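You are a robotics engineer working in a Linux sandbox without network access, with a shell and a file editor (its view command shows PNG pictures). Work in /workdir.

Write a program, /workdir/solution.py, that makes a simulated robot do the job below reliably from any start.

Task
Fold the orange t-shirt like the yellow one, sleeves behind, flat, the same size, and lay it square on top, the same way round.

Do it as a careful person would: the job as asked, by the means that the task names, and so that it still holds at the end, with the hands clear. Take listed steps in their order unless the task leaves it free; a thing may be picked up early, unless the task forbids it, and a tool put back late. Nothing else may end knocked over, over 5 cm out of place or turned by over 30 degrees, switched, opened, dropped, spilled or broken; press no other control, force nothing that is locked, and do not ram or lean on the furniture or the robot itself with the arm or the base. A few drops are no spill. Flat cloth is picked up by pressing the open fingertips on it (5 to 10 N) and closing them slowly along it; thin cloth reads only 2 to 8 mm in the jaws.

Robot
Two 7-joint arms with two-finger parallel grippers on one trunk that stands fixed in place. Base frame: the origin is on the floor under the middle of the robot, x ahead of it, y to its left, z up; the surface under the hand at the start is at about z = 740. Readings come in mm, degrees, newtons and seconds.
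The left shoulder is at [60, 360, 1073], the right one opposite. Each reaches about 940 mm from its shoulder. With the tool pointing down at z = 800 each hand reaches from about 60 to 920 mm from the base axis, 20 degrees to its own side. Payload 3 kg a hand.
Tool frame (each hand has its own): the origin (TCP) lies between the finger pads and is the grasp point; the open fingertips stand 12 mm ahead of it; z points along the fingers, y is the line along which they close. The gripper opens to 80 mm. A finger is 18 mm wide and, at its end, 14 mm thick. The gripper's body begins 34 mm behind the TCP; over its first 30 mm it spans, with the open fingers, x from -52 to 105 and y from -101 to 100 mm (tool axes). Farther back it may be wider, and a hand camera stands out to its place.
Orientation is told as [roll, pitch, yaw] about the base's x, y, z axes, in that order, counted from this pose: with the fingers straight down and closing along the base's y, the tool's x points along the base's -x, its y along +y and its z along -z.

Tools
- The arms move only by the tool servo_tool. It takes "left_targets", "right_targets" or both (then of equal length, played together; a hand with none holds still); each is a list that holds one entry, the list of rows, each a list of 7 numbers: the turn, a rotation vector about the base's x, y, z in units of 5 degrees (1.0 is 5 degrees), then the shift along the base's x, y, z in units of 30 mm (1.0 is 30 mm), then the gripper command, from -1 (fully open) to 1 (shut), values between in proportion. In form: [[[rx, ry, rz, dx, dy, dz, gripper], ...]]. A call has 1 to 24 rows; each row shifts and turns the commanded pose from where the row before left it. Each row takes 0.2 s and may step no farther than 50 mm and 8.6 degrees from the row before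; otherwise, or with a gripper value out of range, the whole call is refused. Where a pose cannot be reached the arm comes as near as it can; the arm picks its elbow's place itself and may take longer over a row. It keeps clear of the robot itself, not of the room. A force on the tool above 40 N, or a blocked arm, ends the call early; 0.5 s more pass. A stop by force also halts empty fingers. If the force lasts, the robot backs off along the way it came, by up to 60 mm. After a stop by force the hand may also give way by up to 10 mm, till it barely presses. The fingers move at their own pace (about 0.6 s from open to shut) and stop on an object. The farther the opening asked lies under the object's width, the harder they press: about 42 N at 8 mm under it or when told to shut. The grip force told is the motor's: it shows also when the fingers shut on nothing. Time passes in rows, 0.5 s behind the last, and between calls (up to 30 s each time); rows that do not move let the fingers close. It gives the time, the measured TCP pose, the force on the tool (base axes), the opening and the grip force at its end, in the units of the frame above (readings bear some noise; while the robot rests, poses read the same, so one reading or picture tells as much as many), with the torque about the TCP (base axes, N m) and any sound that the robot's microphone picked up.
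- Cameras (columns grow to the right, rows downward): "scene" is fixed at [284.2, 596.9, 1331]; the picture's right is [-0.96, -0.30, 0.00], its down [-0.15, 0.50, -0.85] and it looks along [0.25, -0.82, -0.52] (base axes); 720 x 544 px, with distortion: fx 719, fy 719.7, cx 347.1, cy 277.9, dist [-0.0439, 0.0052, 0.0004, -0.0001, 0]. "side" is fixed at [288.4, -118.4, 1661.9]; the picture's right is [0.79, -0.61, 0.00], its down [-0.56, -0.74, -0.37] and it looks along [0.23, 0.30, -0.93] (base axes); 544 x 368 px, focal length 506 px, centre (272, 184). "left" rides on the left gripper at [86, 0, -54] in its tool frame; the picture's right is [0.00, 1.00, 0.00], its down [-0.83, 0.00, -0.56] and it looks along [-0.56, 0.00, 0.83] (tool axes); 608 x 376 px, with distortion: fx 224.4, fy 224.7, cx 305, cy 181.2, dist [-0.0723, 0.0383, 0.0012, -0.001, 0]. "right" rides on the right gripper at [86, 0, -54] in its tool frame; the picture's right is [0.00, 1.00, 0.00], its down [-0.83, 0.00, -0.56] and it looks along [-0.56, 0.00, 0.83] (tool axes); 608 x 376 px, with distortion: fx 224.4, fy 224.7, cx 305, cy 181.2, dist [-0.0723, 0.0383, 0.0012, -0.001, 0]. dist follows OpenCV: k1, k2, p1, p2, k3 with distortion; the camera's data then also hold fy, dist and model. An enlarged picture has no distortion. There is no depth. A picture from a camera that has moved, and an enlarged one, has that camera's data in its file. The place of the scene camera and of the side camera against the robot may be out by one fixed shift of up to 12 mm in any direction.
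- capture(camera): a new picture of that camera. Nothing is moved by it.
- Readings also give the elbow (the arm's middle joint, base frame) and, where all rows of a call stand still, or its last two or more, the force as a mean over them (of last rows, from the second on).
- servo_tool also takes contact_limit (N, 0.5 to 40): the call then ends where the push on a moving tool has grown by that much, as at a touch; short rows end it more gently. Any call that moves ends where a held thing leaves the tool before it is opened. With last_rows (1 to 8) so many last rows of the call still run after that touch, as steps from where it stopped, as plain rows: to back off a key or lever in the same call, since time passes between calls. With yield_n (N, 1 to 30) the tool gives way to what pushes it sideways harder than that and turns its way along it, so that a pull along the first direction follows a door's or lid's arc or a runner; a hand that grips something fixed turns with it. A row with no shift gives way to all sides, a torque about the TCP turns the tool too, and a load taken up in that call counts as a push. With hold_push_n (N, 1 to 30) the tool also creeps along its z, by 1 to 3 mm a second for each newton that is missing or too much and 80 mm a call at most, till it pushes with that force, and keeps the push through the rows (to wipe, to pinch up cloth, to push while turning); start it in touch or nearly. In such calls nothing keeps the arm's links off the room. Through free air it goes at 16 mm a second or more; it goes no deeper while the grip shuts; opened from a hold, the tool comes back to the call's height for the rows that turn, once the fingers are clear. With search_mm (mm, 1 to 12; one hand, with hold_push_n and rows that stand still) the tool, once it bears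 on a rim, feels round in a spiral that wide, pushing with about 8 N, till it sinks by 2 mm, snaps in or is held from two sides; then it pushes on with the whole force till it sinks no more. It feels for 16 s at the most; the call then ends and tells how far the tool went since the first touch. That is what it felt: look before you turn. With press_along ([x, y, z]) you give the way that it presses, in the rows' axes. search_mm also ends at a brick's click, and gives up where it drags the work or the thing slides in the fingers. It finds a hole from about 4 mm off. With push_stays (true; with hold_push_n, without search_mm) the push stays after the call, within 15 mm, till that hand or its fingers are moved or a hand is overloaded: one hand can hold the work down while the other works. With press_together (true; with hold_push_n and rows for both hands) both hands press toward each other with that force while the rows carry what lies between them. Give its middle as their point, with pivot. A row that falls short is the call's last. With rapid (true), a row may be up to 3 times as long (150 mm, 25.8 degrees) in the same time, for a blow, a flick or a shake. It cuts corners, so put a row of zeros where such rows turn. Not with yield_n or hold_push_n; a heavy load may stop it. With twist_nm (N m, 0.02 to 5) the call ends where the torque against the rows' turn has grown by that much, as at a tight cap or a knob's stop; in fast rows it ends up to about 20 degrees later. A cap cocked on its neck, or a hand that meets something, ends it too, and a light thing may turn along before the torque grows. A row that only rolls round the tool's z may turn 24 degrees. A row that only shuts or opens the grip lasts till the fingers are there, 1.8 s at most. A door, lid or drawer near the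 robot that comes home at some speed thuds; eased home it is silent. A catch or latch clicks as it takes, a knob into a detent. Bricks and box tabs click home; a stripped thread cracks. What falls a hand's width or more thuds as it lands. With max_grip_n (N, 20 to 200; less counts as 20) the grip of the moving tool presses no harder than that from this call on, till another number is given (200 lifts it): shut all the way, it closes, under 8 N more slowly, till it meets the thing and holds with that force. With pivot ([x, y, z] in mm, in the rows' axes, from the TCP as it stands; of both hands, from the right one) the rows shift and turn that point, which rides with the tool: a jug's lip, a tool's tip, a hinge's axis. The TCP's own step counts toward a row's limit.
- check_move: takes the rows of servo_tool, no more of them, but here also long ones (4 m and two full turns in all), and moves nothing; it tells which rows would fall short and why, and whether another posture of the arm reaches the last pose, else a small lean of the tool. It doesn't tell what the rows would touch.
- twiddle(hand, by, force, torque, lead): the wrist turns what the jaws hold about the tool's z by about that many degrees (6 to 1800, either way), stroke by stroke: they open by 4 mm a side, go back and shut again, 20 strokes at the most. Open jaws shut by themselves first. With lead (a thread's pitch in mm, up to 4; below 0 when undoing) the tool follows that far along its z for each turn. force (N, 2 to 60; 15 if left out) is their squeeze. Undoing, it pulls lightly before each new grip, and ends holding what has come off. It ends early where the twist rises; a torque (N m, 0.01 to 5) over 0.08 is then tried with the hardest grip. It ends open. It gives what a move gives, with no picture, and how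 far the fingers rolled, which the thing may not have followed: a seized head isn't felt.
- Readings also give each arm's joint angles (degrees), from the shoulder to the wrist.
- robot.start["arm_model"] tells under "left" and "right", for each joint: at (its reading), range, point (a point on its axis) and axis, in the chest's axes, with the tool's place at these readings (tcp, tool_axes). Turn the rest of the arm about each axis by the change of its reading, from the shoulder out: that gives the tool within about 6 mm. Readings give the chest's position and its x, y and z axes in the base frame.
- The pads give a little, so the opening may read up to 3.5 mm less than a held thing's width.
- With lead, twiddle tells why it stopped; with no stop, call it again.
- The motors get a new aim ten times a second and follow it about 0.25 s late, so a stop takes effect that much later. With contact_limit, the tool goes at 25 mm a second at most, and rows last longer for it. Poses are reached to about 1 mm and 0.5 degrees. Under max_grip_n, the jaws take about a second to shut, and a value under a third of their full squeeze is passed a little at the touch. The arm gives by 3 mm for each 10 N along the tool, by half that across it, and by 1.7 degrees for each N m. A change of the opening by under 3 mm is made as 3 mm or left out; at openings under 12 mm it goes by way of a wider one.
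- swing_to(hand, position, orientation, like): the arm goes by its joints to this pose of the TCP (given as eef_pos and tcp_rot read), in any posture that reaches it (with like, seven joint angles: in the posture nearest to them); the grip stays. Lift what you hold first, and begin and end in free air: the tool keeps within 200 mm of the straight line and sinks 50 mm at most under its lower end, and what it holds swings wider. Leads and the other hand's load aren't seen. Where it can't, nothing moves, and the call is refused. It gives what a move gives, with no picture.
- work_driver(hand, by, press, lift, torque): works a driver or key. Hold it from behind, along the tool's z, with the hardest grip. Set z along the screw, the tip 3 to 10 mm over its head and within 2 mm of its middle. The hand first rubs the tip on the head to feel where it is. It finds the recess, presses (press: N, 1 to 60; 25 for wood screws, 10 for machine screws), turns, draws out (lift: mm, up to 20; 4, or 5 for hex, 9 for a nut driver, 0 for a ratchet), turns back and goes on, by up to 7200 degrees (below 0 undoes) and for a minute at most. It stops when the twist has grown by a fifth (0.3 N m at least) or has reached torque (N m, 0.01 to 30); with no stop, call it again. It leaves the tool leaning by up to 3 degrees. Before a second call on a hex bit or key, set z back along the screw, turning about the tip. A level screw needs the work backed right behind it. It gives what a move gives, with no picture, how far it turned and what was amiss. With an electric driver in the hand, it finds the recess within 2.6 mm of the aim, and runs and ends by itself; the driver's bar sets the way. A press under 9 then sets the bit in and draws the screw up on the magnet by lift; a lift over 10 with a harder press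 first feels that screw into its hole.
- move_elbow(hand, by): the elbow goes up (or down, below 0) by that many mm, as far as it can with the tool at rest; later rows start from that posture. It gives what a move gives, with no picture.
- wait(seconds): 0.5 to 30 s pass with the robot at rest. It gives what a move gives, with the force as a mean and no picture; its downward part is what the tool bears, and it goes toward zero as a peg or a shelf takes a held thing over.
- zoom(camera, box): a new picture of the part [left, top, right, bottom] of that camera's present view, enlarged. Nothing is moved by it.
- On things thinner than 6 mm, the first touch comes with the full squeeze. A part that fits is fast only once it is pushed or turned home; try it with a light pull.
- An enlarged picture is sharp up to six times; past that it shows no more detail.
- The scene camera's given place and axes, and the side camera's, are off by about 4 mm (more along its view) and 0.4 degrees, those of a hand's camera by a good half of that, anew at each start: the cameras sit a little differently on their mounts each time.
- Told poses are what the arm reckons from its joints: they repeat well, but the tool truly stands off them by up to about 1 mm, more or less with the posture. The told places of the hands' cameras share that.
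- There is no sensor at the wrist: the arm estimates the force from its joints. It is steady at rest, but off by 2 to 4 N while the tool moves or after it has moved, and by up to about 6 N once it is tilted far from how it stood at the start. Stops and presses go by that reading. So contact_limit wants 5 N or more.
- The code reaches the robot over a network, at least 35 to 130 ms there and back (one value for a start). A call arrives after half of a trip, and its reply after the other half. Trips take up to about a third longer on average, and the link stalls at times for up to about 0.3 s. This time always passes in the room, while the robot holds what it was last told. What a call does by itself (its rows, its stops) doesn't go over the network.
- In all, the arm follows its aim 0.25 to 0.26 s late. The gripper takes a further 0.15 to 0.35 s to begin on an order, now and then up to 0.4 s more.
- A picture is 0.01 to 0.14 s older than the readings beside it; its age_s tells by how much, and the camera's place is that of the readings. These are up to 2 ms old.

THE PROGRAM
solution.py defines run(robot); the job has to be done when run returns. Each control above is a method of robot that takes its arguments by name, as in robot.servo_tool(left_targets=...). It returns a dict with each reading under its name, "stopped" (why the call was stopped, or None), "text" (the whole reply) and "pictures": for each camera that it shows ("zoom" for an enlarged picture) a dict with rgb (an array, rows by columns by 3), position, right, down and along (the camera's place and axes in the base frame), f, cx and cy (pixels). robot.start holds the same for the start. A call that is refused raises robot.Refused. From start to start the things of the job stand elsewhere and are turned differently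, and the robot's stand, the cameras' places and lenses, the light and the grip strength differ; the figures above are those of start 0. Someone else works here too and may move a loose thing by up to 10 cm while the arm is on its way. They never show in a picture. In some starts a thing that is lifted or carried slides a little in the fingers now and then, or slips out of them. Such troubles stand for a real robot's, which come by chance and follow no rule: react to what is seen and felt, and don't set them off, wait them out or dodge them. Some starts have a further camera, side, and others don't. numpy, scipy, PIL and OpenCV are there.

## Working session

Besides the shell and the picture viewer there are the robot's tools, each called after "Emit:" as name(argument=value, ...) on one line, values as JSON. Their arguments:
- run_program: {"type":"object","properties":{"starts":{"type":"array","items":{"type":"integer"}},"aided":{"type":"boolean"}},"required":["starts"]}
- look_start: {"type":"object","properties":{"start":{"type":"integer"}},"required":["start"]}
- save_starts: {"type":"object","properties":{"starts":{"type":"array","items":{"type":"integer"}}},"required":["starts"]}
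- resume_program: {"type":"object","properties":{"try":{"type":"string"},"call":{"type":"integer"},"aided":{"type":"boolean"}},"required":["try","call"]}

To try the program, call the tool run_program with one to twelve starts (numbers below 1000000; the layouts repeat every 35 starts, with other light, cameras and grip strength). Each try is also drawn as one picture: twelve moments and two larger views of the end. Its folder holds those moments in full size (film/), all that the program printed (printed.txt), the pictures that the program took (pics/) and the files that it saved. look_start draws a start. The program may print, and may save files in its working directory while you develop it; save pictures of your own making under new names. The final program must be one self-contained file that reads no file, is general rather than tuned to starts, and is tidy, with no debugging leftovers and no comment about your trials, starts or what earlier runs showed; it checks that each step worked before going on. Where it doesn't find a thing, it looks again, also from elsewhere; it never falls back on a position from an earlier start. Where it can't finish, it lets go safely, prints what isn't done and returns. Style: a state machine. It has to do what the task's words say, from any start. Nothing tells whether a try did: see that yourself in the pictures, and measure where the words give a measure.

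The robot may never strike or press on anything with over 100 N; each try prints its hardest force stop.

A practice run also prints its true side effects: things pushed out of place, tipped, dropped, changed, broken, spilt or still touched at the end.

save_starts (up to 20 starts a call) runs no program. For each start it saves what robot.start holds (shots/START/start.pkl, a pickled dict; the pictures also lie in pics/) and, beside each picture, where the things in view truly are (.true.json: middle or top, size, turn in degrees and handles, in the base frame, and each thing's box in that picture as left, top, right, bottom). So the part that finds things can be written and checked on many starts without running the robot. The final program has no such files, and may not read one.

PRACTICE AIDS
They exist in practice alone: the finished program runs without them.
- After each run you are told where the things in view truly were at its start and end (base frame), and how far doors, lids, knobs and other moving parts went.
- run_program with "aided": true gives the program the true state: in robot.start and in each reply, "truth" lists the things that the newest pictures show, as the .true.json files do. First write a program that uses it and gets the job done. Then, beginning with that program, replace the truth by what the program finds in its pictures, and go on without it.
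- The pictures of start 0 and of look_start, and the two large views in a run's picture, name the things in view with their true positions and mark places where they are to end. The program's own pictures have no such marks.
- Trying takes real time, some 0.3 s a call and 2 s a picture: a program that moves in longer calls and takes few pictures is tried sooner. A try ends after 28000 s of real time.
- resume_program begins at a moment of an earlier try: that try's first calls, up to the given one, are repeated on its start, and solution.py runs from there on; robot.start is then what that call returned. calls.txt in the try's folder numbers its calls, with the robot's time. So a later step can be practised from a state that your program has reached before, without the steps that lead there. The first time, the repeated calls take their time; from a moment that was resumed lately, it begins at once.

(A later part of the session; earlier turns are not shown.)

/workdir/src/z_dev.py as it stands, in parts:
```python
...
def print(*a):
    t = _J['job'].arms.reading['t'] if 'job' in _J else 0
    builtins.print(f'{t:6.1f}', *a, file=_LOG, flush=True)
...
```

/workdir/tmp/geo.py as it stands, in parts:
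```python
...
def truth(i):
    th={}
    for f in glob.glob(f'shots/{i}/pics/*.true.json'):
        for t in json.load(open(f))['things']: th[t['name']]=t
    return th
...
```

```bash
cd /workdir; cat src/c_motion.py src/z_dev.py
```

```text
# ---------------------------------------------------------------- motion

Goal = namedtuple("Goal", "position rotation opening", defaults=(None, None, None))
Leg = namedtuple("Leg", "goals step rows", defaults=(48.0, 1))

OPEN, SHUT = 80.0, 0.0
ELBOW_OUT = [-45, 25, 50, 100, -20, 100, 0]
# Lowest points of the gripper's body and camera from the TCP, with the fingers straight down.
HOUSING = np.array([(x, y, 34) for x in (-30, 30) for y in (-101, -50, 50, 101)]
                   + [(-105, -15, 36), (-105, 15, 36), (52, 0, 34)], float)
CAMERA = vec(-86, 0, 54)
STRETCH = (225.0, 702.0)


def shoulder_of(hand):
    return vec(60, 360 * SIDE[hand], 1073)


def span(hand, xy):
    """Level distance from the hand's shoulder."""
    return np.linalg.norm(np.asarray(xy, float)[..., :2] - shoulder_of(hand)[:2], axis=-1)


def stretch(hand, position, rotation):
    """Distance from the shoulder to the wrist's bend at this pose."""
    fingers = rotation.apply([0, 0, -1])
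    arm = position - 207 * fingers - shoulder_of(hand)
    along = arm @ fingers
    return np.hypot(along, np.linalg.norm(arm - along * fingers) - 88)


def overreach(hand, position, rotation):
    """By how much the pose is too far for the arm (above 0) or too near (below 0)."""
    distance = stretch(hand, position, rotation)
    return distance - np.clip(distance, *STRETCH)


def leaned(hand, position, rotation, floor, keep_jaws_level=False):
    """The rotation, leaned as far as the arm needs to get there and the housing allows."""
    excess = overreach(hand, position, rotation)
    if excess == 0:
        return rotation
    axis = np.sign(excess) * unit(np.cross(rotation.apply([0, 0, -1]), position - shoulder_of(hand)))
    if keep_jaws_level:
        closing = rotation.apply([0, 1, 0])
        axis = closing * np.sign(closing @ axis)
    options = [rotation]
    for angle in range(2, 62, 2):
        option = Rotation.from_rotvec(axis * angle, degrees=True) * rotation
        if position[2] + option.apply(HOUSING)[:, 2].min() < floor + 5:
            break
        options.append(option)
    return min(options, key=lambda option: abs(overreach(hand, position, option)))


def overlooking(hand, centre, radius, z):
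    """The steepest pose in reach from which the hand's camera sees a level disc."""
    bearing = heading_of(vec(*centre) - shoulder_of(hand)[:2])
    for pitch in range(18, -25, -3):
        near, far = np.tan(np.radians(vec(-4, 45) - pitch))
        height = 2 * radius / (far - near)
        for yaw in (0, bearing / 2, bearing):
            rotation = rot(0, pitch, yaw)
            eye = vec(*(centre - height * (near + far) / 2 * direction(yaw)), z + height)
            goal = Goal(eye - rotation.apply(CAMERA), rotation, OPEN)
            if overreach(hand, goal.position, rotation) == 0:
                return goal
    return goal


def watching(hand, hang):
    """Three poses round the hanging shirt from which the hand's camera sees its lower half."""
    bearing = heading_of(hang - shoulder_of(hand)[:2])
    poses = [(heading, Goal(vec(*(hang - 270 * direction(heading)), TABLE + 275),
                            rot(0, -50, heading), OPEN))
             for heading in bearing - SIDE[hand] * np.arange(18, 100, 2)]
    poses = [pose for pose in poses if overreach(hand, *pose[1][:2]) == 0][:27] or poses[:27]
    return [poses[0], poses[-1], poses[len(poses) // 2]]


def pinching(hand, place, rotation, opening, top, floor):
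    """The goal at which the open fingertips touch cloth of that height."""
    rotation = leaned(hand, vec(*place, top + 12), rotation, floor, keep_jaws_level=True)
    lift = 9 * abs(rotation.apply([1, 0, 0])[2])
    return Goal(vec(*place, top + lift) - 12 * rotation.apply([0, 0, -1]), rotation, opening)


def between(start, end, step=48.0, rows=1):
    """Goals row by row from start to end, short enough for the servo."""
    turns = {hand: (end[hand].rotation * start[hand].rotation.inv()).as_rotvec() for hand in end}
    shifts = {hand: end[hand].position - start[hand].position for hand in end}
    count = int(np.ceil(max(rows, *(np.linalg.norm(v) / step - 1e-6 for v in shifts.values()),
                            *(np.degrees(np.linalg.norm(v)) / 8.4 - 1e-6 for v in turns.values()))))
    return [{hand: Goal(start[hand].position + shifts[hand] * k / count,
                        Rotation.from_rotvec(turns[hand] * k / count) * start[hand].rotation,
                        end[hand].opening) for hand in end} for k in range(1, count + 1)]


class Arms:
    """Both arms, moved by absolute goals."""

    def __init__(self, robot):
        self.robot = robot
        self.reading = robot.start
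        self.floor = TABLE
        self.aim, self.wanted, self.neutral = {}, {}, {}
        for hand in HANDS:
            self.aim[hand] = Goal(opening=OPEN)
            self.settle(hand)

    def position(self, hand):
        return vec(*self.reading[hand + "_eef_pos"])

    def holds(self, hand):
        return self.aim[hand].opening == SHUT and self.reading[hand + "_width"] > 0.7

    def settle(self, hand):
        """Takes the measured pose as the commanded one."""
        self.wanted[hand] = rot(*self.reading[hand + "_tcp_rot"])
        self.aim[hand] = Goal(self.position(hand), self.wanted[hand], self.aim[hand].opening)

    def view(self, hand):
        picture = self.robot.capture(camera=hand)["pictures"][hand]
        view = View(picture, self.neutral.get(hand))
        self.neutral[hand] = view.neutral
        return view

    def move(self, *legs):
        """Runs through the legs; what a goal leaves out stays as it was."""
        hands = [hand for hand in HANDS if any(hand in leg.goals for leg in legs)]
        now = {hand: self.aim[hand] for hand in hands}
        path = []
        for leg in legs:
            end = {hand: self.complete(hand, leg.goals.get(hand, Goal()), now[hand])
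                   for hand in hands}
            path += between(now, end, leg.step, leg.rows)
            now = end
        self.follow(path)

    def complete(self, hand, goal, before):
        opening = before.opening if goal.opening is None else goal.opening
        if goal.position is None and goal.rotation is None:
            return before._replace(opening=opening)
        position = before.position if goal.position is None else vec(*goal.position)
        if goal.rotation is not None:
            self.wanted[hand] = goal.rotation
        return Goal(position, leaned(hand, position, self.wanted[hand], self.floor), opening)

    def follow(self, path):
        """Sends the rows; after one that falls short it goes on with the next."""
        last, shortfalls = path[-1], 0
        while path:
            path = between(self.aim, path[0], 49.5) + path[1:]
            done = min(len(path), 24)
            self.reading = self.robot.servo_tool(**{
                hand + "_targets": [self.rows(hand, path[:done])] for hand in last})
            short = re.search(r"out of reach.*?row (\d+)", self.reading["text"])
            if short:
                done, shortfalls = int(short.group(1)), shortfalls + 1
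            self.aim.update(path[done - 1])
            path = path[done:]
            if short or self.reading["stopped"]:
                for hand in last:
                    self.settle(hand)
            if self.reading["stopped"]:
                raise Trouble(self.reading["stopped"])
            if shortfalls > 12:
                break
        if any(np.linalg.norm(self.position(hand) - last[hand].position) > 30 for hand in last):
            raise Trouble("a place is out of reach")

    def rows(self, hand, path):
        rows, before = [], self.aim[hand]
        for goal in (step[hand] for step in path):
            turn = (goal.rotation * before.rotation.inv()).as_rotvec(degrees=True) / 5
            shift = (goal.position - before.position) / 30
            rows.append([*map(float, turn), *map(float, shift), float(1 - goal.opening / 40)])
            before = goal
        return rows

    def unwind(self, hand, always=False):
        """Brings the elbow outward before the shoulder joint winds up to its stop."""
        joints = self.reading[hand + "_joint angles"]
        wound = joints[2] < -25 or (joints[1] < 0 and abs(joints[0]) > 80)
        if not (wound or always):
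            return
        try:
            self.reading = self.robot.swing_to(
                hand=hand, position=self.reading[hand + "_eef_pos"],
                orientation=self.reading[hand + "_tcp_rot"], like=ELBOW_OUT)
        except self.robot.Refused:
            return
        self.settle(hand)

    def raised(self, hands, by):
        return Leg({hand: Goal(self.aim[hand].position + (0, 0, by)) for hand in hands})

    def press(self, hands, force):
        """Goes up or down a little till each hand's fingertips bear on the cloth."""
        for _ in range(6):
            missing = {hand: force - self.reading[hand + "_ft_force"][2] for hand in hands}
            if all(-5 < value < 3 for value in missing.values()):
                return
            self.move(Leg({hand: Goal(self.aim[hand].position - (0, 0, np.clip(value * 0.55, -6, 5)))
                           for hand, value in missing.items()}))


def grip(hands, opening):
    return Leg({hand: Goal(opening=opening) for hand in hands})


def pause(hands, seconds):
    return Leg({hand: Goal() for hand in hands}, rows=round(seconds / 0.2))


def parked(hand):
    return Goal((600, 480 * SIDE[hand], 950), rot(), OPEN)


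def abreast(frame, half, d, z, tilt=0.0, opening=None, step=48.0):
    """Both hands side by side across the frame, closing along it, with the cameras outward."""
    return Leg({hand: Goal(frame.at(SIDE[hand] * half, d, z),
                           rot(0, -tilt, frame.heading - 90 * SIDE[hand]), opening)
                for hand in HANDS}, step)


# ---------------------------------------------------------------- choice of places

def best_place(table, needs, reaches, headings):
    """The frame that best keeps the needed points on bare table and within reach.

    needs: (u, d, distance from the table's edge, from things, from tall things, weight)
    reaches: (hands of which one must get there, u, d, longest span)
    """
    origins = Grid((200, -450), (950, 400), 10.0).xy.reshape(-1, 2)
    best = []
    for heading in headings:
        axes = Frame((0, 0), heading)
        cost = np.full(len(origins), 0.6 * heading ** 2)
        for u, d, *distances, weight in needs:
            places = origins + axes.world((u, d))
            for field, least in zip(("inland", "room", "headroom"), distances):
                cost += weight * np.maximum(least - table.read(field, places), 0) ** 2
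        for hands, u, d, longest in reaches:
            places = origins + axes.world((u, d))
            spans = np.min([span(hand, places) for hand in hands], axis=0)
            cost += 2 * np.maximum(spans - longest, 0) ** 2
            cost += 0.01 * np.maximum(spans - longest + 150, 0) ** 2
            cost += 2 * np.maximum(270 - places[:, 0], 0) ** 2
        best.append((cost.min(), heading, origins[np.argmin(cost)]))
    _, heading, origin = min(best, key=lambda option: option[0])
    return Frame(origin, heading)


def folding_place(table):
    """Where the collar is to lie while the shirt is folded."""
    needs, reaches = [(0, d, 0, 150, 0, 1) for d in (150, 300)], []
    for side in (1, -1):
        needs += [(side * u, *rest) for u, *rest in (
            (55, 0, 25, 30, 0, 0.15), (80, 10, 5, 100, 0, 1), (146, 45, 10, 60, 0, 1),
            (228, 120, 22, 25, 120, 0.6), (215, 180, 15, 20, 0, 0.3), (160, 250, 20, 40, 0, 1),
            (160, 340, 20, 40, 0, 1), (160, 430, 25, 70, 80, 1), (60, 430, 25, 75, 80, 1))]
        reaches += [([HAND_AT[side]], side * 146, 440, 880), ([HAND_AT[side]], side * 68, 30, 780),
                    (HANDS, side * 146, 412, 845), (HANDS, side * 48, 412, 875)]
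    return best_place(table, needs, reaches, range(-45, 46, 5))


def laying_place(table, sleeve_side):
    """Where the hands let go of the shirt that they have drawn out by its diagonal.

    If it is known which hand holds the sleeve, the shoulders are left easy to take.
    """
    needs, reaches = [(0, 0, 20, 40, 0, 0.5), (0, -130, 0, 120, 0, 1)], []
    for side in (1, -1):
        needs += [(side * 222, 0, -50 if side == -sleeve_side else 15, 0, 130, 2)]
        reaches += [([HAND_AT[side]], side * 222, d, 800) for d in (0, -330)]
    for side in [sleeve_side] if sleeve_side else [1, -1]:
        needs += [(side * 248, -63, 15, 0, 0, 0.5), (side * 185, -215, 20, 0, 0, 1),
                  (-side * 90, -290, 15, 20, 0, 1), (-side * 100, -130, 0, 10, 0, 0.3)]
    if sleeve_side:
        side = sleeve_side
        needs += [(side * 248, -63, 35, 110, 0, 2), (-side * 23, -250, 35, 110, 0, 2),
                  (side * 185, -215, 0, 30, 0, 1), (side * 222, 0, 0, 110, 0, 1),
                  (-side * 222, 0, -50, 40, 0, 0.5)]
        reaches += [([HAND_AT[side]], side * 248, -63, 770), ([HAND_AT[-side]], -side * 23, -250, 770)]
    return best_place(table, needs, reaches, range(-45, 46, 5))


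def hanging_place(table):
    """Where the shirt is held up: over bare table, and within easy reach of both hands."""
    needs = [(0, 0, 170, 120, 0, 1)]
    reaches = [([hand], 0, 0, 690) for hand in HANDS] + [(HANDS, 0, -280, 900)]
    return best_place(table, needs, reaches, [0]).origin


# ======== development tail
import pickle, os, time, traceback, builtins
_LOG = open('log.txt', 'w'); _LOOKS = []; _J = {}; _T0 = time.time()
def print(*a):
    t = _J['job'].arms.reading['t'] if 'job' in _J else 0
    builtins.print(f'{t:6.1f}', *a, file=_LOG, flush=True)
def _r(x):
    return np.round(x).astype(int).tolist()
_truth = {}; _CAP = 300
def _wrap(cls, name, after):
    f = getattr(cls, name)
    def g(self, *a, **k):
        if cls is Job: _J['job'] = self
        out = f(self, *a, **k); after(self, out, *a, **k); return out
    g.__name__ = name; setattr(cls, name, g)
class _Spy:
    def __init__(s, r): s._r = r; s.n = 0
    def __getattr__(s, k):
        v = getattr(s._r, k)
        if k in ('start', 'Refused') or not callable(v): return v
        def f(**kw):
            o = v(**kw); s.n += 1
            if o.get('t', 0) > _CAP: raise TimeoutError('cap')
            for t in o.get('truth') or []: _truth[t['name'].split()[-2]] = t
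            if o['stopped'] or 'short by' in o['text']:
                print('!!', s.n, [l[:150] for l in o['text'].split('\n') if not re.match(r'(t:|left_|right_|chest|left j|right j|stops so)', l)], *[(_r(o[h+'_eef_pos']), _r(o[h+'_joint angles'])) for h in HANDS])
            for p in (o.get('pictures') or {}).values(): _J['pic'] = p
            return o
        return f
def _looked(self, cloth, *a, **k):
    st = [f.name for f in traceback.extract_stack() if f.name not in ('g', '_looked', 'look')][-1]
    T = _truth.get('orange', {})
    print('  look', st, 'call', self.arms.robot.n, 'area', int(cloth.area), 'up' if cloth.face_up else '', '' if cloth.whole else 'CUT', 'top', T.get('top_z'))
    _LOOKS.append((st, _J['pic'], T, _r(cloth.middle()), (self.pile.frame.origin, self.pile.frame.heading, self.pile.width, self.pile.length) if self.pile else None)); pickle.dump(_LOOKS, open('looks.pkl', 'wb'))
_wrap(Job, 'look', _looked)
_wrap(Job, 'run', lambda *a: None)
_wrap(Job, 'measure_pile', lambda s, o: print('  pile', _r(s.pile.frame.origin), round(s.pile.frame.heading, 1), _r([s.pile.width, s.pile.length, s.pile_top]), _truth.get('yellow', {}).get('centre'), _truth.get('yellow', {}).get('yaw')))
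_wrap(Job, 'pinch', lambda s, o, c, t, *a, **k: print('  pinch call', s.arms.robot.n, *[f"{h[0]}{_r(s.arms.position(h))} F{s.arms.reading[h+'_ft_force'][2]} w{s.arms.reading[h+'_width']} q{_r(s.arms.reading[h+'_joint angles'])}" for h in t]))
_wrap(Cloth, 'find', lambda s, o, sh: print('  yoke' if sh is YOKE else '  flank', _r(o[0].origin), round(o[0].heading), o[1], round(o[2], 1)))
_wrap(Cloth, 'find_body', lambda s, o, g: print('  body', _r(o[0].origin), round(o[0].heading, 1), np.percentile(o[1], [50, 85, 100]).round(1), 'collar', np.mean(abs(s.grid.read(s.depth, o[0].world(trace(YOKE[2:], 10)[0])))).round(1), 'plan', _r(g.origin), g.heading))
_wrap(Packet, '__init__', lambda s, o, *a: print('  packet', _r([s.width, s.length]), round(s.filled, 2), round(s.frame.heading, 1)))
_tip = lowest_tip
def lowest_tip(views, top):
    t = _tip(views, top); o = _truth.get('orange', {}).get('own_corners')
    print('  tip', _r(t), 'len', round(top[2] - t[2]), o and min(o, key=lambda p: p[2]), o and [int(p[2]) for p in o]); return t
_run = run
def run(robot):
    try: _run(_Spy(robot))
    except Exception: print(traceback.format_exc())
    print('end real', int(time.time() - _T0))
```

```bash
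cd /workdir; cat src/d_job.py
```

```text
# ---------------------------------------------------------------- the job

class Job:
    """A state machine: each state checks what it is handed and names the next state."""

    ATTEMPTS = 5

    def __init__(self, robot):
        self.arms = Arms(robot)
        self.table = None
        self.pile = None
        self.pile_top = None
        self.shirt_at = None
        self.holder = None
        self.corner_held = False
        self.sleeve_side = 0
        self.hang = None
        self.diagonal = None
        self.frame = None
        self.cloth = None
        self.untouched = True
        self.tried = []

    def run(self):
        in_the_air = (self.take_corner, self.change_hands, self.lay_out)
        state, visits = self.begin, Counter()
        while state is not None:
            name = state.__name__
            if state == self.pick_up:
                visits = Counter({name: visits[name]})
            visits[name] += 1
            if visits[name] > self.ATTEMPTS:
                if state in (self.begin, self.pick_up):
                    raise Trouble(f"{name} failed {self.ATTEMPTS} times")
                self.let_go()
                state = self.pick_up
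                continue
            print("state:", name)
            try:
                state = state()
            except Trouble as trouble:
                print("trouble:", trouble)
                self.let_go()
                if isinstance(trouble, Spoilt) or state in in_the_air:
                    state = self.pick_up

    # ------------------------------------------------------------ looking

    def survey(self):
        """Maps the table from two heights of view with both hand cameras."""
        for shift in (0, 120, -120):
            views = []
            for x, z, pitch in ((490, 1230, 20), (600, 1250, 0)):
                self.arms.move(Leg({hand: Goal((x, 80 + shift + 190 * SIDE[hand], z), rot(0, pitch), OPEN)
                                    for hand in HANDS}))
                views += [self.arms.view(hand) for hand in HANDS]
            table = Table(views, self.table)
            if len(table.shirt) > 500 and len(table.pile) > 500:
                self.table = table
                self.shirt_at = table.shirt.mean(0)
                return
        raise Trouble("the shirt and the pile are not both in sight")

    def view_from_above(self, centre, radius, z, hand=None):
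        hand = hand or min(HANDS, key=lambda h: span(h, centre))
        self.arms.move(Leg({hand: overlooking(hand, centre, radius, z), OTHER[hand]: parked(OTHER[hand])}))
        for each in HANDS:
            self.arms.unwind(each)
        return self.arms.view(hand)

    def look(self, radius=280, z=TABLE + 6):
        """The whole shirt from above; where it is not, the table is searched again."""
        for attempt in range(4):
            view = self.view_from_above(self.shirt_at, radius + 25 * attempt, z)
            cloth = Cloth(view, self.shirt_at, z)
            if cloth.area < 12000:
                self.survey()
                continue
            self.shirt_at = cloth.middle()
            if cloth.whole:
                return cloth
        raise Trouble("the shirt is not in sight")

    def measure_pile(self):
        """The yellow shirt's outline, and its height from two views side by side."""
        centre = self.table.pile.mean(0) if self.pile is None else self.pile.frame.origin
        for _ in range(3):
            level = TABLE + 30
            views = [self.view_from_above(centre + (0, offset), 200, level, "left") for offset in (-60, 60)]
            outlines = [yellow_points(view, centre, level) for view in views]
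            if all(outline is not None for outline in outlines):
                break
            self.survey()
            centre = self.table.pile.mean(0)
        else:
            raise Trouble("the pile is not in sight")
        eyes = np.array([view.picture["position"] for view in views])
        middles = np.array([Square(outline).frame.origin for outline in outlines])
        slopes = (middles - eyes[:, :2]) / (level - eyes[:, 2:])
        spread = slopes[1] - slopes[0]
        rise = np.clip((middles[0] - middles[1]) @ spread / (spread @ spread), -25, 100)
        squares = [Square(outline + (outline - eye[:2]) * rise / (level - eye[2]))
                   for outline, eye in zip(outlines, eyes)]
        self.pile = squares[0]
        self.pile.frame = Frame((squares[0].frame.origin + squares[1].frame.origin) / 2,
                                (squares[0].frame.heading + squares[1].frame.heading) / 2)
        self.pile_top = level + rise + 14

    # ------------------------------------------------------------ handling

    def is_clear(self, goal):
        """Whether fingers and housing keep off the pile and off tall things at this goal."""
        tips = [(x, side * (goal.opening / 2 + 14), -12) for x in (-9, 9) for side in (1, -1)]
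        points = goal.position + goal.rotation.apply(np.vstack([HOUSING, tips]))
        on_pile = (self.table.read("room", points) < 5) & (points[:, 2] < self.pile_top)
        on_tall = (self.table.read("headroom", points) < 15) & (points[:, 2] < TALL)
        return not (on_pile | on_tall).any()

    def pinch_goal(self, hand, place, rotation, opening, top=TABLE + 4):
        """The goal for a pinch at this place, or None where the hand has no room."""
        goal = pinching(hand, place, rotation, opening, top, self.arms.floor)
        in_reach = overreach(hand, goal.position, goal.rotation) < 8
        return goal if in_reach and self.table.read("inland", place) > 5 and self.is_clear(goal) else None

    def pinch(self, cloth, down, force=9.0):
        """Presses the open fingertips on the cloth at each hand's goal and shuts them."""
        arms = self.arms

        def above(height, rows=1):
            return Leg({hand: goal._replace(position=goal.position + (0, 0, height))
                        for hand, goal in down.items()}, rows=rows)

        idle = {hand: parked(hand) for hand in HANDS if hand not in down}
        arms.move(Leg({**idle, **above(130).goals}), above(75))
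        for hand, goal in down.items():
            arms.unwind(hand)
            if cloth is not None and not cloth.still_at(arms.view(hand), goal.position - (0, 0, 12)):
                raise Trouble("the shirt is not where it was")
        arms.move(above(14), above(-4, rows=2))
        arms.press(down, force)
        arms.move(grip(down, SHUT))
        self.check_grip(down)

    def check_grip(self, hands):
        if not all(self.arms.holds(hand) for hand in hands):
            raise Trouble("there is no cloth in the fingers")

    def let_go(self):
        """Puts down on the table whatever is held, and lifts the open hands."""
        arms = self.arms
        arms.floor = TABLE
        holding = [hand for hand in HANDS if arms.holds(hand)]
        try:
            if holding and max(arms.position(hand)[2] for hand in holding) > TABLE + 130:
                place = laying_place(self.table, 0)
                self.shirt_at = place.world((0, -150))
                if len(holding) == 2:
                    half = np.linalg.norm(arms.position("left") - arms.position("right")) / 2
                    legs = [abreast(place, half, d, z, 15) for d, z in ((-280, 1150), (-50, 810))]
                else:
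                    hand = holding[0]
                    arms.unwind(hand)
                    legs = [Leg({OTHER[hand]: parked(OTHER[hand])})]
                    legs += [Leg({hand: Goal(place.at(0, d, z), rot(0, 0, -45 * SIDE[hand]))})
                             for d, z in ((-260, 1150), (-30, 800))]
                arms.move(*legs)
        except Trouble as trouble:
            print("trouble:", trouble)
        try:
            arms.move(grip(HANDS, 50), Leg({hand: Goal(
                vec(*arms.position(hand)[:2], max(arms.position(hand)[2], TABLE + 190))) for hand in HANDS}))
        except Trouble as trouble:
            print("trouble:", trouble)

    def fold_over(self, cloth, side, start, end, opening, height):
        """One hand carries a point of the edge over in an arc and smooths it down."""
        frame = self.frame
        hand = HAND_AT[side]
        far = {h: max(span(h, frame.world(start)), span(h, frame.world(end))) for h in HANDS}
        if far[hand] > max(790, far[OTHER[hand]]):
            hand = OTHER[hand]
        for _ in range(30):
            outer = frame.world(start + (side * (opening / 2 + 12), 0))
            goal = self.pinch_goal(hand, frame.world(start), rot(0, 0, frame.heading), opening)
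            if goal and self.table.read("inland", outer) > -8:
                break
            shift = vec(2 * side, 0) if span(hand, frame.world(start)) < 840 else vec(0, 2)
            start, end = start - shift, end + shift * (1, -1)
        else:
            raise Spoilt("there is no room for the hand")
        self.pinch(cloth, {hand: goal})
        radius, onward = np.linalg.norm(end - start) / 2, unit(end - start)
        arc = [frame.at(*(start + (end - start) * (1 - np.cos(angle)) / 2),
                        TABLE + 17 + height * radius * np.sin(angle) + 14 * angle / np.pi)
               for angle in np.radians([45, 90, 135, 180])]
        self.arms.move(*(Leg({hand: Goal(point)}, 30) for point in arc), grip([hand], 26),
                       Leg({hand: Goal(frame.at(*(end + 22 * onward), TABLE + 36))}),
                       Leg({hand: Goal(frame.at(*(end + 25 * onward), TABLE + 130))}))

    def pinch_pair(self, cloth, frame, d, opening, top, force):
        """Both hands pinch the strip or the packet near its sides; gives half their distance."""
        half = self.pile.width / 2 - 24
        down = {hand: self.pinch_goal(hand, goal.position[:2], goal.rotation, opening, top)
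                for hand, goal in abreast(frame, half, d, top, 18).goals.items()}
        if None in down.values():
            raise Spoilt("there is no room for the hands")
        self.arms.move(abreast(frame, half + 60, d, top + 160, 18, opening))
        self.pinch(cloth, down, force)
        return half + 2

    # ------------------------------------------------------------ states

    def begin(self):
        self.arms.move(Leg({hand: Goal((540, 260 * SIDE[hand], 1150), rot(0, 10), OPEN) for hand in HANDS}))
        for hand in HANDS:
            self.arms.unwind(hand, always=True)
        self.survey()
        self.measure_pile()
        return self.pick_up

    def pick_up(self):
        """Lifts the shirt by a sleeve if one can be told, else by a corner that stands out."""
        if not self.untouched:
            self.survey()
        cloth = self.look(210 if self.untouched else 280, TABLE + 8)
        options = []
        for frame, side, misfit in (cloth.find(YOKE), cloth.find(FLANK)):
            place = frame.world((side * SLEEVE_GRIP[0], SLEEVE_GRIP[1]))
            if misfit < 4 and cloth.grid.read(cloth.depth, place) > 4:
                hand = HAND_AT[-side if cloth.face_up else side]
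                options.append((hand, place, frame.heading + 90 - 30 * side, True))
        for place, heading in cloth.loose_corners():
            hand = "right" if span("right", place) < max(830, span("left", place)) else "left"
            options.append((hand, place, heading, False))
        for hand, place, heading, known in options:
            goals = [self.pinch_goal(hand, place, rot(0, 0, wrap(heading + turn, 0, 180)), 35)
                     for turn in (0, 20, -20, 45, -45, 90)]
            tried = sum(np.linalg.norm(place - other) < 20 for other in self.tried)
            if any(goals) and tried < 2:
                break
        else:
            raise Trouble("there is no corner to take")
        self.tried.append(place)
        self.pinch(cloth, {hand: next(filter(None, goals))})
        self.tried = []
        self.holder, self.corner_held = hand, known or self.untouched
        self.sleeve_side = SIDE[hand] if self.corner_held else 0
        self.untouched = False
        self.arms.move(self.arms.raised([hand], 150))
        return self.take_corner

    def take_corner(self):
        """The free hand takes the lowest tip of the hanging shirt."""
        arms, holder, taker = self.arms, self.holder, OTHER[self.holder]
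        self.hang = hanging_place(self.table)
        poses = watching(taker, self.hang)
        approach = poses[-1][0]
        arms.move(Leg({holder: Goal(vec(*self.hang, TABLE + 650), rot(0, 0, approach + 180 * SIDE[taker])),
                       taker: poses[0][1]}), pause(HANDS, 1.6))
        for _ in range(3):
            views = []
            for _, pose in poses:
                arms.move(Leg({taker: pose}))
                views.append(arms.view(taker))
            self.check_grip([holder])
            tip = lowest_tip(views, arms.position(holder))
            self.diagonal = arms.position(holder)[2] - tip[2]
            rotation = rot(0, -70, approach)
            ahead, place = rotation.apply([0, 0, -1]), tip + (0, 0, 16)
            arms.move(Leg({taker: Goal(place - 110 * ahead, rotation)}),
                      Leg({taker: Goal(place + 5 * ahead)}, 30), grip([taker], SHUT))
            if arms.holds(taker):
                across = self.corner_held and DIAGONAL[0] < self.diagonal < DIAGONAL[1]
                return self.lay_out if across else self.change_hands
            arms.move(grip([taker], OPEN), Leg({taker: Goal(place - 130 * ahead)}))
        raise Trouble("the hanging tip was missed")

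    def change_hands(self):
        """Leaves the shirt to the hand that took its lowest tip, which is surely a corner."""
        arms, holder = self.arms, self.holder
        half = np.clip(self.diagonal / 2 - 40, 90, 200)
        arms.move(abreast(Frame(self.hang, 0), half, 0, TABLE + 420))
        self.check_grip(HANDS)
        outward = arms.aim[holder].position + (0, 120 * SIDE[holder], 40)
        arms.move(grip([holder], OPEN), Leg({holder: Goal(outward)}))
        self.holder, self.corner_held, self.sleeve_side = OTHER[holder], True, 0
        return self.take_corner

    def lay_out(self):
        """Draws the shirt out by its diagonal and lays it down with the shoulders free."""
        arms = self.arms
        half = (self.diagonal - 15) / 2
        place = laying_place(self.table, self.sleeve_side)
        end = abreast(place, half - 2, 0, TABLE + 30)
        for hand, goal in end.goals.items():
            if self.table.read("room", goal.position) < 130:
                end.goals[hand] = goal._replace(position=vec(*goal.position[:2], self.pile_top + 28))
        arms.move(abreast(place, half - 32, -260, TABLE + 390), abreast(place, half, -340, TABLE + 330))
        self.check_grip(HANDS)
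        arms.move(end, grip(HANDS, 36))
        arms.move(arms.raised(HANDS, 90))
        self.shirt_at = place.world((0, -130))
        # A sleeve that was caught in the air is twisted, and would spoil the hold on its shoulder.
        return self.draw_flat if self.sleeve_side else self.pick_up

    def draw_flat(self):
        """Lifts the shirt by its shoulders and draws it toward the robot, flat and face down."""
        arms = self.arms
        self.survey()
        cloth = self.look()
        yoke, _, misfit = cloth.find(YOKE)
        if cloth.face_up or misfit > 4.5 or abs(wrap(yoke.heading)) > 75:
            return self.pick_up
        half, inset = SHOULDER_GRIP
        down = {}
        for hand in HANDS:
            places = yoke.world([(SIDE[hand] * (half - u), inset + d - u / 2)
                                 for u in (0, 12, 24, 36) for d in range(0, 16, 3)])
            rotation = rot(0, 0, wrap(yoke.heading) - 90 * SIDE[hand])
            goals = (self.pinch_goal(hand, place, rotation, 44)
                     for place in places[cloth.grid.read(cloth.depth, places) > 6])
            down[hand] = next(filter(None, goals), None)
        if None in down.values():
            raise Spoilt("there is no room for the hands")
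        self.pinch(cloth, down)
        half = np.linalg.norm(down["left"].position - down["right"].position) / 2
        self.frame = frame = folding_place(self.table)
        far = max((d for d in range(400, 470, 5) if all(
            span(hand, frame.world((SIDE[hand] * half, d))) < 890 for hand in HANDS)), default=400)
        half = min(half, SHOULDER_GRIP[0]) + 2
        arms.move(arms.raised(HANDS, 150), abreast(frame, half, 230, TABLE + 450),
                  abreast(frame, half, far - 15, TABLE + 450), pause(HANDS, 0.4))
        self.check_grip(HANDS)
        arms.move(abreast(frame, half, far, TABLE + 400), abreast(frame, half, inset + 10, TABLE + 28),
                  grip(HANDS, 36))
        arms.move(arms.raised(HANDS, 90))
        self.shirt_at = frame.world((0, LENGTH / 2))
        return self.check_flat

    def check_flat(self):
        cloth = self.look()
        frame, errors = cloth.find_body(self.frame)
        collar = frame.world(trace(YOKE[2:], 10)[0])
        misfit = abs(cloth.grid.read(cloth.depth, collar[self.table.read("inland", collar) > -8]))
        if cloth.face_up or np.percentile(errors, 85) > 14 or misfit.sum() > 12 * len(collar):
            return self.pick_up
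        self.frame, self.cloth = frame, cloth
        return self.fold_sides

    def fold_sides(self):
        """Folds the sleeves onto the back, then the hem corners, till a strip is left."""
        half, frame = self.pile.width / 2 + 4, self.frame
        cloth, self.cloth = self.cloth or self.look(), None
        for _ in range(5):
            local = frame.local(cloth.points)
            upper, lower = local[local[:, 1] < 225], local[local[:, 1] > 260]
            if cloth.face_up or min(len(upper), len(lower)) < 4000:
                return self.pick_up
            sleeves = [side for side in (-1, 1) if (side * upper[:, 0]).max() > half + 60]
            corners = [side for side in (-1, 1) if (side * lower[:, 0]).max() > half + 14]
            for side in sleeves:
                start = upper[np.argmax(upper @ (side, 0.1))] + (-17 * side, 2)
                beyond = np.linalg.norm(start - (side * SHOULDER[0], SHOULDER[1])) - 30
                end = vec(side * (2 * half - SHOULDER[0]), SHOULDER[1]) + beyond * unit((-side, 0.75))
                self.fold_over(cloth if side == sleeves[0] else None, side, start, end, 44, 0.7)
            for side in [] if sleeves else corners:
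                start = lower[np.argmax(lower @ (side, 0.15))] + (-14 * side, -16)
                end = vec(side * (2 * half - HALF_WIDTH + 20), LENGTH - 18)
                self.fold_over(cloth if side == corners[0] else None, side, start, end, 40, 0.8)
            if not sleeves and not corners:
                self.cloth = cloth
                return self.turn_over
            cloth = self.look()
        return self.pick_up

    def turn_over(self):
        """Both hands bring the collar end over onto the hem, so that the front comes on top."""
        arms = self.arms
        cloth, self.cloth = self.cloth or self.look(), None
        if Packet(cloth, self.frame.heading).face_up:
            return self.carry
        box, width, length = box_of(cloth.points, self.frame.heading)
        if not -90 < length - LENGTH < 35 or not -25 < width - self.pile.width < 35:
            raise Spoilt("the strip is out of shape")
        frame, inset = box.moved(d=-length / 2), 28
        overhang = -self.table.read("inland", frame.world([(-70, 0), (0, 0), (70, 0)])).min()
        if overhang > 4:
            return self.push_inland(cloth, frame, overhang)
        end = length - LENGTH + 2 * self.pile.length - inset - 15

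        def fits(d, z):
            goals = abreast(frame, 72, d, z, 18, 30).goals
            return all(self.is_clear(goal) and span(hand, goal.position) < 800
                       for hand, goal in goals.items())

        pulls = [pull for pull in range(0, 200, 10) if frame.world((0, inset - pull))[0] > 250] or [0]
        pull = next((pull for pull in pulls if fits(end + 60 - pull, TABLE + 35)), pulls[-1])
        rise = next((rise for rise in range(0, 40, 4) if fits(end + 35 - pull, TABLE + 35 + rise)), 0)
        onward = next((d for d in (60, 50, 40) if fits(end + d - pull, TABLE + 40 + rise)), 35)
        half = self.pinch_pair(cloth, frame, inset, 44, TABLE + 8, 9)
        frame = frame.moved(d=-pull)
        radius = (end - inset) / 2
        legs = [abreast(frame, half, inset, TABLE + 40, 18, step=40)] if pull else []
        legs += [abreast(frame, half, inset + radius * (1 - np.cos(angle)),
                         TABLE + 25 + 0.8 * radius * np.sin(angle) + (10 + rise) * angle / np.pi, 18, step=49)
                 for angle in np.radians([60, 120, 180])]
        arms.move(*legs, grip(HANDS, 30), abreast(frame, half, end + onward, TABLE + 40 + rise, 18, step=25),
                  abreast(frame, half + 60, end + onward, TABLE + 140, 18))
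        self.shirt_at = frame.world((0, end - 60))
        return self.carry

    def push_inland(self, cloth, frame, overhang):
        """Draws a collar end that hangs over the table's edge onto the table."""
        d = overhang + 50
        half = self.pinch_pair(cloth, frame, d, 40, TABLE + 10, 10)
        self.arms.move(abreast(frame, half, d + 10, TABLE + 45, 18),
                       abreast(frame, half, d + overhang + 35, TABLE + 40, 18, step=25), grip(HANDS, 36),
                       abreast(frame, half + 20, d + overhang + 35, TABLE + 140, 18))
        return self.turn_over

    def carry(self):
        """Takes the packet by its folded end and draws it onto the pile from the far side."""
        arms = self.arms
        self.measure_pile()
        cloth = self.look(200, TABLE + 14)
        packet = Packet(cloth, self.frame.heading)
        if not packet.fits(self.pile):
            return self.pick_up
        inset, opening = 35, 50
        frame = packet.frame.moved(d=-packet.length / 2)
        half = self.pinch_pair(cloth, frame, inset, opening, TABLE + 16, 12)
        hanging = packet.length - inset - opening / 2 + 12
        pile, top = self.pile.frame, self.pile_top
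        arms.move(abreast(frame, half, inset + 25, TABLE + 120, 18),
                  abreast(frame, half, inset + 130, top + hanging + 45, 18))
        arms.floor = top

        def over(d, z, step=48.0):
            leg = abreast(pile, half, d, z, 18, step=step)
            leg.goals["right"] = leg.goals["right"]._replace(rotation=rot(0, -26, pile.heading + 90))
            return leg

        far = max((d for d in range(-40, 145, 5)
                   if span("right", pile.world((-half, d))) < 905), default=-40)
        arms.move(over(far - 40, top + hanging + 40), over(far, top + hanging + 25), pause(HANDS, 0.6))
        self.check_grip(HANDS)
        end = -self.pile.length / 2 + inset + 12
        arms.move(over(end + 8, top + 44, 30), over(end, top + 34), grip(HANDS, 30))
        arms.move(arms.raised(HANDS, 70))
        arms.floor = TABLE
        arms.move(Leg({"right": Goal(arms.aim["right"].position + (0, -200, 80))}))
        self.shirt_at = pile.origin
        return self.check_pile

    def check_pile(self):
        cloth = self.look(200, self.pile_top + 12)
        packet = Packet(cloth, self.pile.frame.heading)
        print("packet:", self.pile.frame.local(packet.frame.origin).round(),
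              round(packet.frame.heading - self.pile.frame.heading, 1), round(packet.width), round(packet.length))
        return None


def run(robot):
    job = Job(robot)
    try:
        job.run()
        print("The orange t-shirt lies folded on the pile.")
    except (Trouble, robot.Refused) as trouble:
        job.let_go()
        print("Not done: the orange t-shirt is not folded on the pile;", trouble)
```

```bash
cd /workdir; cat tmp/e1.py; cat tmp/lg.py tmp/lk.py; ls runs | tail -30; cat runs/017_start469/log.txt | cut -c1-260
```

```text
_CAP = 60
def _exp(robot):
    s = int(os.getcwd().split('start')[1]); job = Job(robot); _J['job'] = job; arms = job.arms
    inset, opening, shift = [(13, 36, 0), (13, 46, 0), (20, 34, 0), (16, 40, 8)][(s // 35) % 4]
    arms.move(Leg({hand: Goal((540, 260 * SIDE[hand], 1150), rot(0, 10), OPEN) for hand in HANDS}))
    for hand in HANDS: arms.unwind(hand, always=True)
    job.survey(); cloth = job.look(210, TABLE + 8)
    place, heading = cloth.loose_corner(lambda q: np.ones(len(q), bool))
    place = place + (20 - inset) * direction(heading) + shift * direction(heading + 90)
    print('variant', inset, opening, shift)
    job.pinch(None, {'right': (place, rot(0, 0, heading))}, opening, TABLE + 5)
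    arms.move(arms.raised(['right'], 150), Leg({'right': Goal((560, 0, 1390), rot(0, 0, 90))}), pause(['right'], 1))
    robot.capture(camera='scene')
    print('result', arms.reading['right_width'], [int(p[2]) for p in _truth['orange']['own_corners']])
def run(robot):
    try: _exp(_Spy(robot))
    except Exception: print(traceback.format_exc())
import sys,glob,re
for d in sorted(glob.glob(f'/workdir/runs/{sys.argv[1]}*')):
    out=[]
    for l in open(d+'/log.txt'):
        m=re.match(r'\s*([\d.]+) (state|trouble|!!|end|Not|The)(.*)',l)
        if m:
            if m[2]=='state': out.append(m[3][2:].strip().replace('take_corner','corner').replace('check_','c_').replace('draw_flat','draw').replace('fold_sides','sides'))
            elif m[2]=='trouble': out.append('<'+m[3][2:45]+'>')
            elif m[2]=='!!': out.append('!')
            else: out.append(m[1]+' '+m[2]+m[3][:70])
        elif 'Error' in l: out.append(l.strip()[:80])
    print(d.split('start')[1],f"L{int(d.split('start')[1])%35}:",' '.join(out))
import sys; sys.path.insert(0,'/workdir/tmp')
from geo import *
# lk.py RUN tags ncols res radius [max per run] [starts]
run=sys.argv[1]; tags=sys.argv[2].split(','); n=int(sys.argv[3]); res=float(sys.argv[4]); R=float(sys.argv[5]); sl=eval('slice('+sys.argv[6]+')') if len(sys.argv)>6 else slice(None)
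only=eval(sys.argv[7]) if len(sys.argv)>7 else None
ims=[]
for d in sorted(glob.glob(f'/workdir/runs/{run}_start*'),key=lambda s:int(s.split('start')[1])):
    s=int(d.split('start')[1])
    if only and s not in only: continue
    try: L=pickle.load(open(d+'/looks.pkl','rb'))
    except Exception: continue
    for tag,p,T,c,pile in [l for l in L if tags==['all'] or l[0] in tags][sl]:
        z=795 if tag in('check_pile','adjust') else 748
        if z>790: c=pile[0]
        o=ortho(p,c[0]-R,c[0]+R,c[1]-R,c[1]+R,z,res); o=np.uint8(np.clip(o*(150/max(60,np.percentile(o[...,0],60))),0,255))
        if z>790:
            a=np.radians(pile[1]); dd=np.array([np.cos(a),np.sin(a)]); uu=np.array([-dd[1],dd[0]])
            q=np.array([uu*i*pile[2]/2+dd*j*pile[3]/2 for i,j in ((1,1),(1,-1),(-1,-1),(-1,1))]); cv2.polylines(o,[((R-q[:,::-1])/res).astype('i4')],True,(0,0,255))
        cv2.putText(o,f'{s} {tag[:7]} {T.get("top_z","")}',(3,12),0,.42,(0,255,255)); ims.append(o)
save('/workdir/tmp/a.png',tile(ims,n))
016_start434
016_start440
016_start443
016_start446
016_start447
016_start448
017_start455
017_start457
017_start460
017_start463
017_start464
017_start468
017_start469
017_start475
017_start478
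017_start481
017_start482
017_start483
018_start0
018_start105
018_start114
018_start125
018_start20
018_start35
018_start44
018_start55
018_start70
018_start79
018_start9
018_start90
   0.0 state: begin
  11.1   pile [558, 481] 9.7 [188, 224, 777] [560.0, 478.0, 771.0] -81.0
  11.1 state: pick_up
  14.0   look pick_up call 15 area 28064 up  top 814.0
  14.0   yoke [439, -49] 14 1 8.8
  25.5   pinch call 20 r[596, 68, 756] F9.6 w6.4
  26.9 state: take_corner
  37.0   tip [583, -28, 946] len 444 [586.0, -31.0, 940.0] [940, 1102, 1386, 1159]
  42.7 state: lay_out
  50.3 state: draw_flat
  58.2   look draw_flat call 40 area 95348   top 783.0
  58.2   yoke [479, -72] 37 1 2.7
  71.4   pinch call 46 l[446, 84, 755] F11.2 w4.2 r[621, -147, 755] F7.8 w5.6
  81.2 state: check_flat
  84.5   look check_flat call 51 area 136068   top 767.0
  84.5   body [355, 126] -5.0 [ 2.4 11.3 13. ] collar 8.1 plan [380, 120] -5.0
  84.5 state: fold_sides
  91.9   pinch call 55 r[496, -94, 756] F7.2 w4.4
 108.0   pinch call 59 l[493, 328, 754] F13.1 w2.8
 114.7   look fold_sides call 62 area 69528   top 778.0
 120.3   pinch call 66 l[663, -19, 755] F8.6 w2.4
 128.2   pinch call 70 l[735, 207, 755] F8.7 w2.0
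 133.7   look fold_sides call 73 area 68884   top 775.0
 133.7 state: turn_over
 133.7   packet [173, 443] 0.96 -4.9
 146.8   pinch call 80 l[412, 196, 758] F8.8 w4.0 r[397, 50, 758] F7.1 w6.4
 157.0 state: carry
 163.9   pile [557, 480] 9.1 [188, 223, 778] [560.0, 478.0, 771.0] -81.0
 167.3   look carry call 88 area 33788 up  top 792.0
 167.3   packet [174, 211] 0.98 -3.4
 181.9   pinch call 96 l[580, 175, 759] F8.4 w8.0 r[572, 29, 760] F6.7 w5.6
 197.9 state: check_pile
 202.3   look check_pile call 103 area 24084 up  top 848.0
 202.3   packet [176, 163] 0.88 2.9
 202.3 packet: [  5. -31.] -6.2 176 163
 202.3 The orange t-shirt lies folded on the pile.
 202.3 end real 1671
```

View /workdir/start0/pics/000_scene.png

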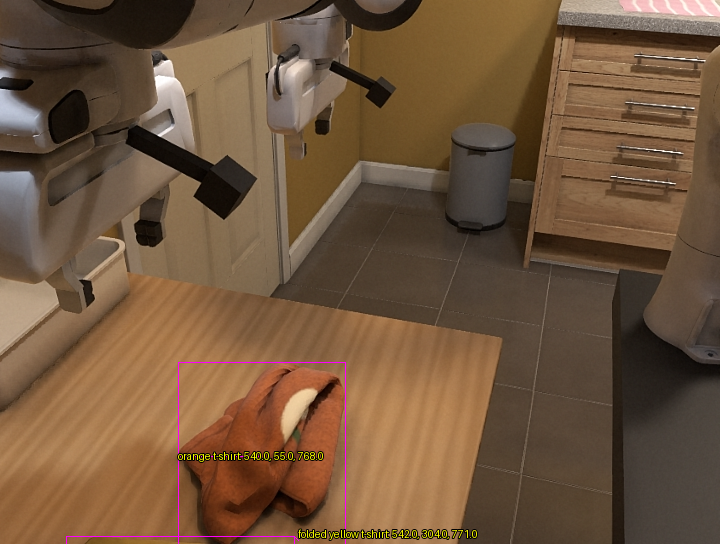

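```bash
cd /workdir; python tmp/lk.py 017 carry,check_pile 4 1.2 170 None "[463,469]"; ls runs/017_start469 runs/017_start469/film; sed -n 85,104p runs/017_start469/calls.txt | cut -c1-200; cat tmp/geo.py | head -50
```

```text
runs/017_start469:
calls.txt
film
film.png
log.txt
looks.pkl
pics
printed.txt
solution.py

runs/017_start469/film:
00_0s.png
01_11s.png
02_32s.png
03_43s.png
04_55s.png
05_80s.png
06_101s.png
07_119s.png
08_134s.png
09_157s.png
10_188s.png
11_202s.png
85 163.9 s swing_to
86 163.9 s capture
87 167.3 s servo_tool
88 167.3 s capture
89 171.2 s servo_tool
90 173.3 s servo_tool
91 173.3 s capture
92 173.4 s capture
93 174.8 s servo_tool
94 175.6 s servo_tool
95 176.3 s servo_tool
96 181.9 s servo_tool
97 184.6 s servo_tool
98 188.2 s servo_tool
99 194.9 s servo_tool
100 196.1 s servo_tool
101 197.9 s servo_tool
102 202.3 s servo_tool
103 202.3 s capture
import numpy as np, cv2, pickle, json, glob
def project(p, P):
    P=np.asarray(P,float); d=P-np.asarray(p['position'])
    x=d@np.asarray(p['right']); y=d@np.asarray(p['down']); z=d@np.asarray(p['along'])
    ok=z>1
    z=np.where(ok,z,1); x=x/z; y=y/z
    r2=x*x+y*y
    if 'dist' in p and p['dist'] is not None:
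        k1,k2,p1,p2,k3=p['dist']
        s=1+k1*r2+k2*r2*r2+k3*r2**3
        x,y=x*s+2*p1*x*y+p2*(r2+2*x*x), y*s+p1*(r2+2*y*y)+2*p2*x*y
    u=p['f']*x+p['cx']; v=p.get('fy',p['f'])*y+p['cy']
    u=np.where(ok&(r2<4),u,-1e4)
    return u,v
def ortho(p, x0,x1,y0,y1,z,res=2.0):
    xs=np.arange(x1,x0,-res); ys=np.arange(y1,y0,-res)
    X,Y=np.meshgrid(xs,ys,indexing='ij')
    u,v=project(p,np.stack([X,Y,np.full_like(X,z)],-1))
    return cv2.remap(p['rgb'],u.astype('f4'),v.astype('f4'),cv2.INTER_LINEAR)
def truth(i):
    th={}
    for f in glob.glob(f'shots/{i}/pics/*.true.json'):
        for t in json.load(open(f))['things']: th[t['name']]=t
    return th
def loadpic(f):
    p=json.load(open(f.replace('.png','.json'))); p['rgb']=cv2.imread(f)[...,::-1].copy(); return p
def save(f,im): cv2.imwrite(f,np.ascontiguousarray(im[...,::-1]) if im.ndim==3 else im)
def tile(ims,n):
    h=max(i.shape[0] for i in ims); w=max(i.shape[1] for i in ims)
    ims=[np.pad(i,((0,h-i.shape[0]),(0,w-i.shape[1]),(0,0))) for i in ims]
    while len(ims)%n: ims.append(np.zeros_like(ims[0]))
    return np.vstack([np.hstack(ims[k:k+n]) for k in range(0,len(ims),n)])
```

View /workdir/tmp/a.png

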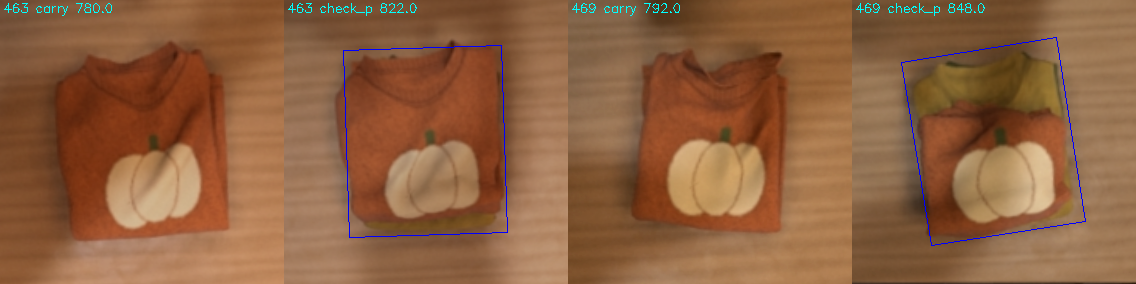

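```bash
cd /workdir; tail -14 runs/017_start463/log.txt | cut -c1-200; cat runs/017_start463/printed.txt | tail -5; python - <<'E'
import sys; sys.path.insert(0,'tmp')
from geo import *
out=[]
for i in range(35):
    t=[v for k,v in truth(i).items() if 'yellow' in k][0]
    c=np.array(t['centre'][:2]); h=np.radians(t['yaw']+90); d=np.array([np.cos(h),np.sin(h)]); u=np.array([-d[1],d[0]])
    sp=lambda a,b: int(np.linalg.norm(c+a*u+b*d-(60,-360)))
    out.append((sp(-72,100),i,c.astype(int).tolist(),round(t['yaw']+90),sp(-72,-70)))
for o in sorted(out)[::-1][:16]: print(o)
print(t)
E
```

```text
 166.3 state: turn_over
 170.1   look turn_over call 92 area 41328 up  top 780.0
 170.1   packet [201, 230] 0.93 3.8
 170.1 state: carry
 174.4   pile [431, 457] 1.8 [190, 224, 777] [429.0, 457.0, 771.0] -89.0
 177.9   look carry call 98 area 40484 up  top 780.0
 177.9   packet [199, 227] 0.94 3.8
 189.4   pinch call 106 l[480, 148, 761] F8.9 w8.0 r[490, 2, 762] F9.4 w7.7
 202.9 state: check_pile
 207.3   look check_pile call 113 area 27196   top 822.0
 207.3   packet [197, 208] 0.95 4.5
 207.3 packet: [ 7. 13.] 2.8 197 208
 207.3 The orange t-shirt lies folded on the pile.
 207.3 end real 1563
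(1047, 28, [725, 339], 32, 880)
(992, 14, [560, 478], 9, 875)
(957, 27, [497, 427], 31, 804)
(948, 26, [735, 319], -17, 861)
(930, 23, [819, 236], -36, 877)
(926, 20, [650, 381], -16, 854)
(906, 25, [543, 346], 22, 757)
(900, 29, [525, 438], -9, 832)
(899, 15, [579, 356], 3, 784)
(882, 8, [429, 457], 1, 802)
(878, 7, [591, 344], -7, 784)
(868, 4, [559, 317], 8, 740)
(860, 18, [587, 268], 11, 720)
(859, 9, [457, 344], 27, 710)
(855, 0, [542, 304], 12, 720)
(853, 32, [596, 259], 7, 718)
{'name': 'folded yellow t-shirt', 'centre': [484.0, 343.0, 771.0], 'size': [189.0, 229.0, 21.0], 'yaw': -82.0, 'tilt': 0, 'foot_top_z': [761.0, 782.0], 'box': [271, 58, 389, 191]}
```

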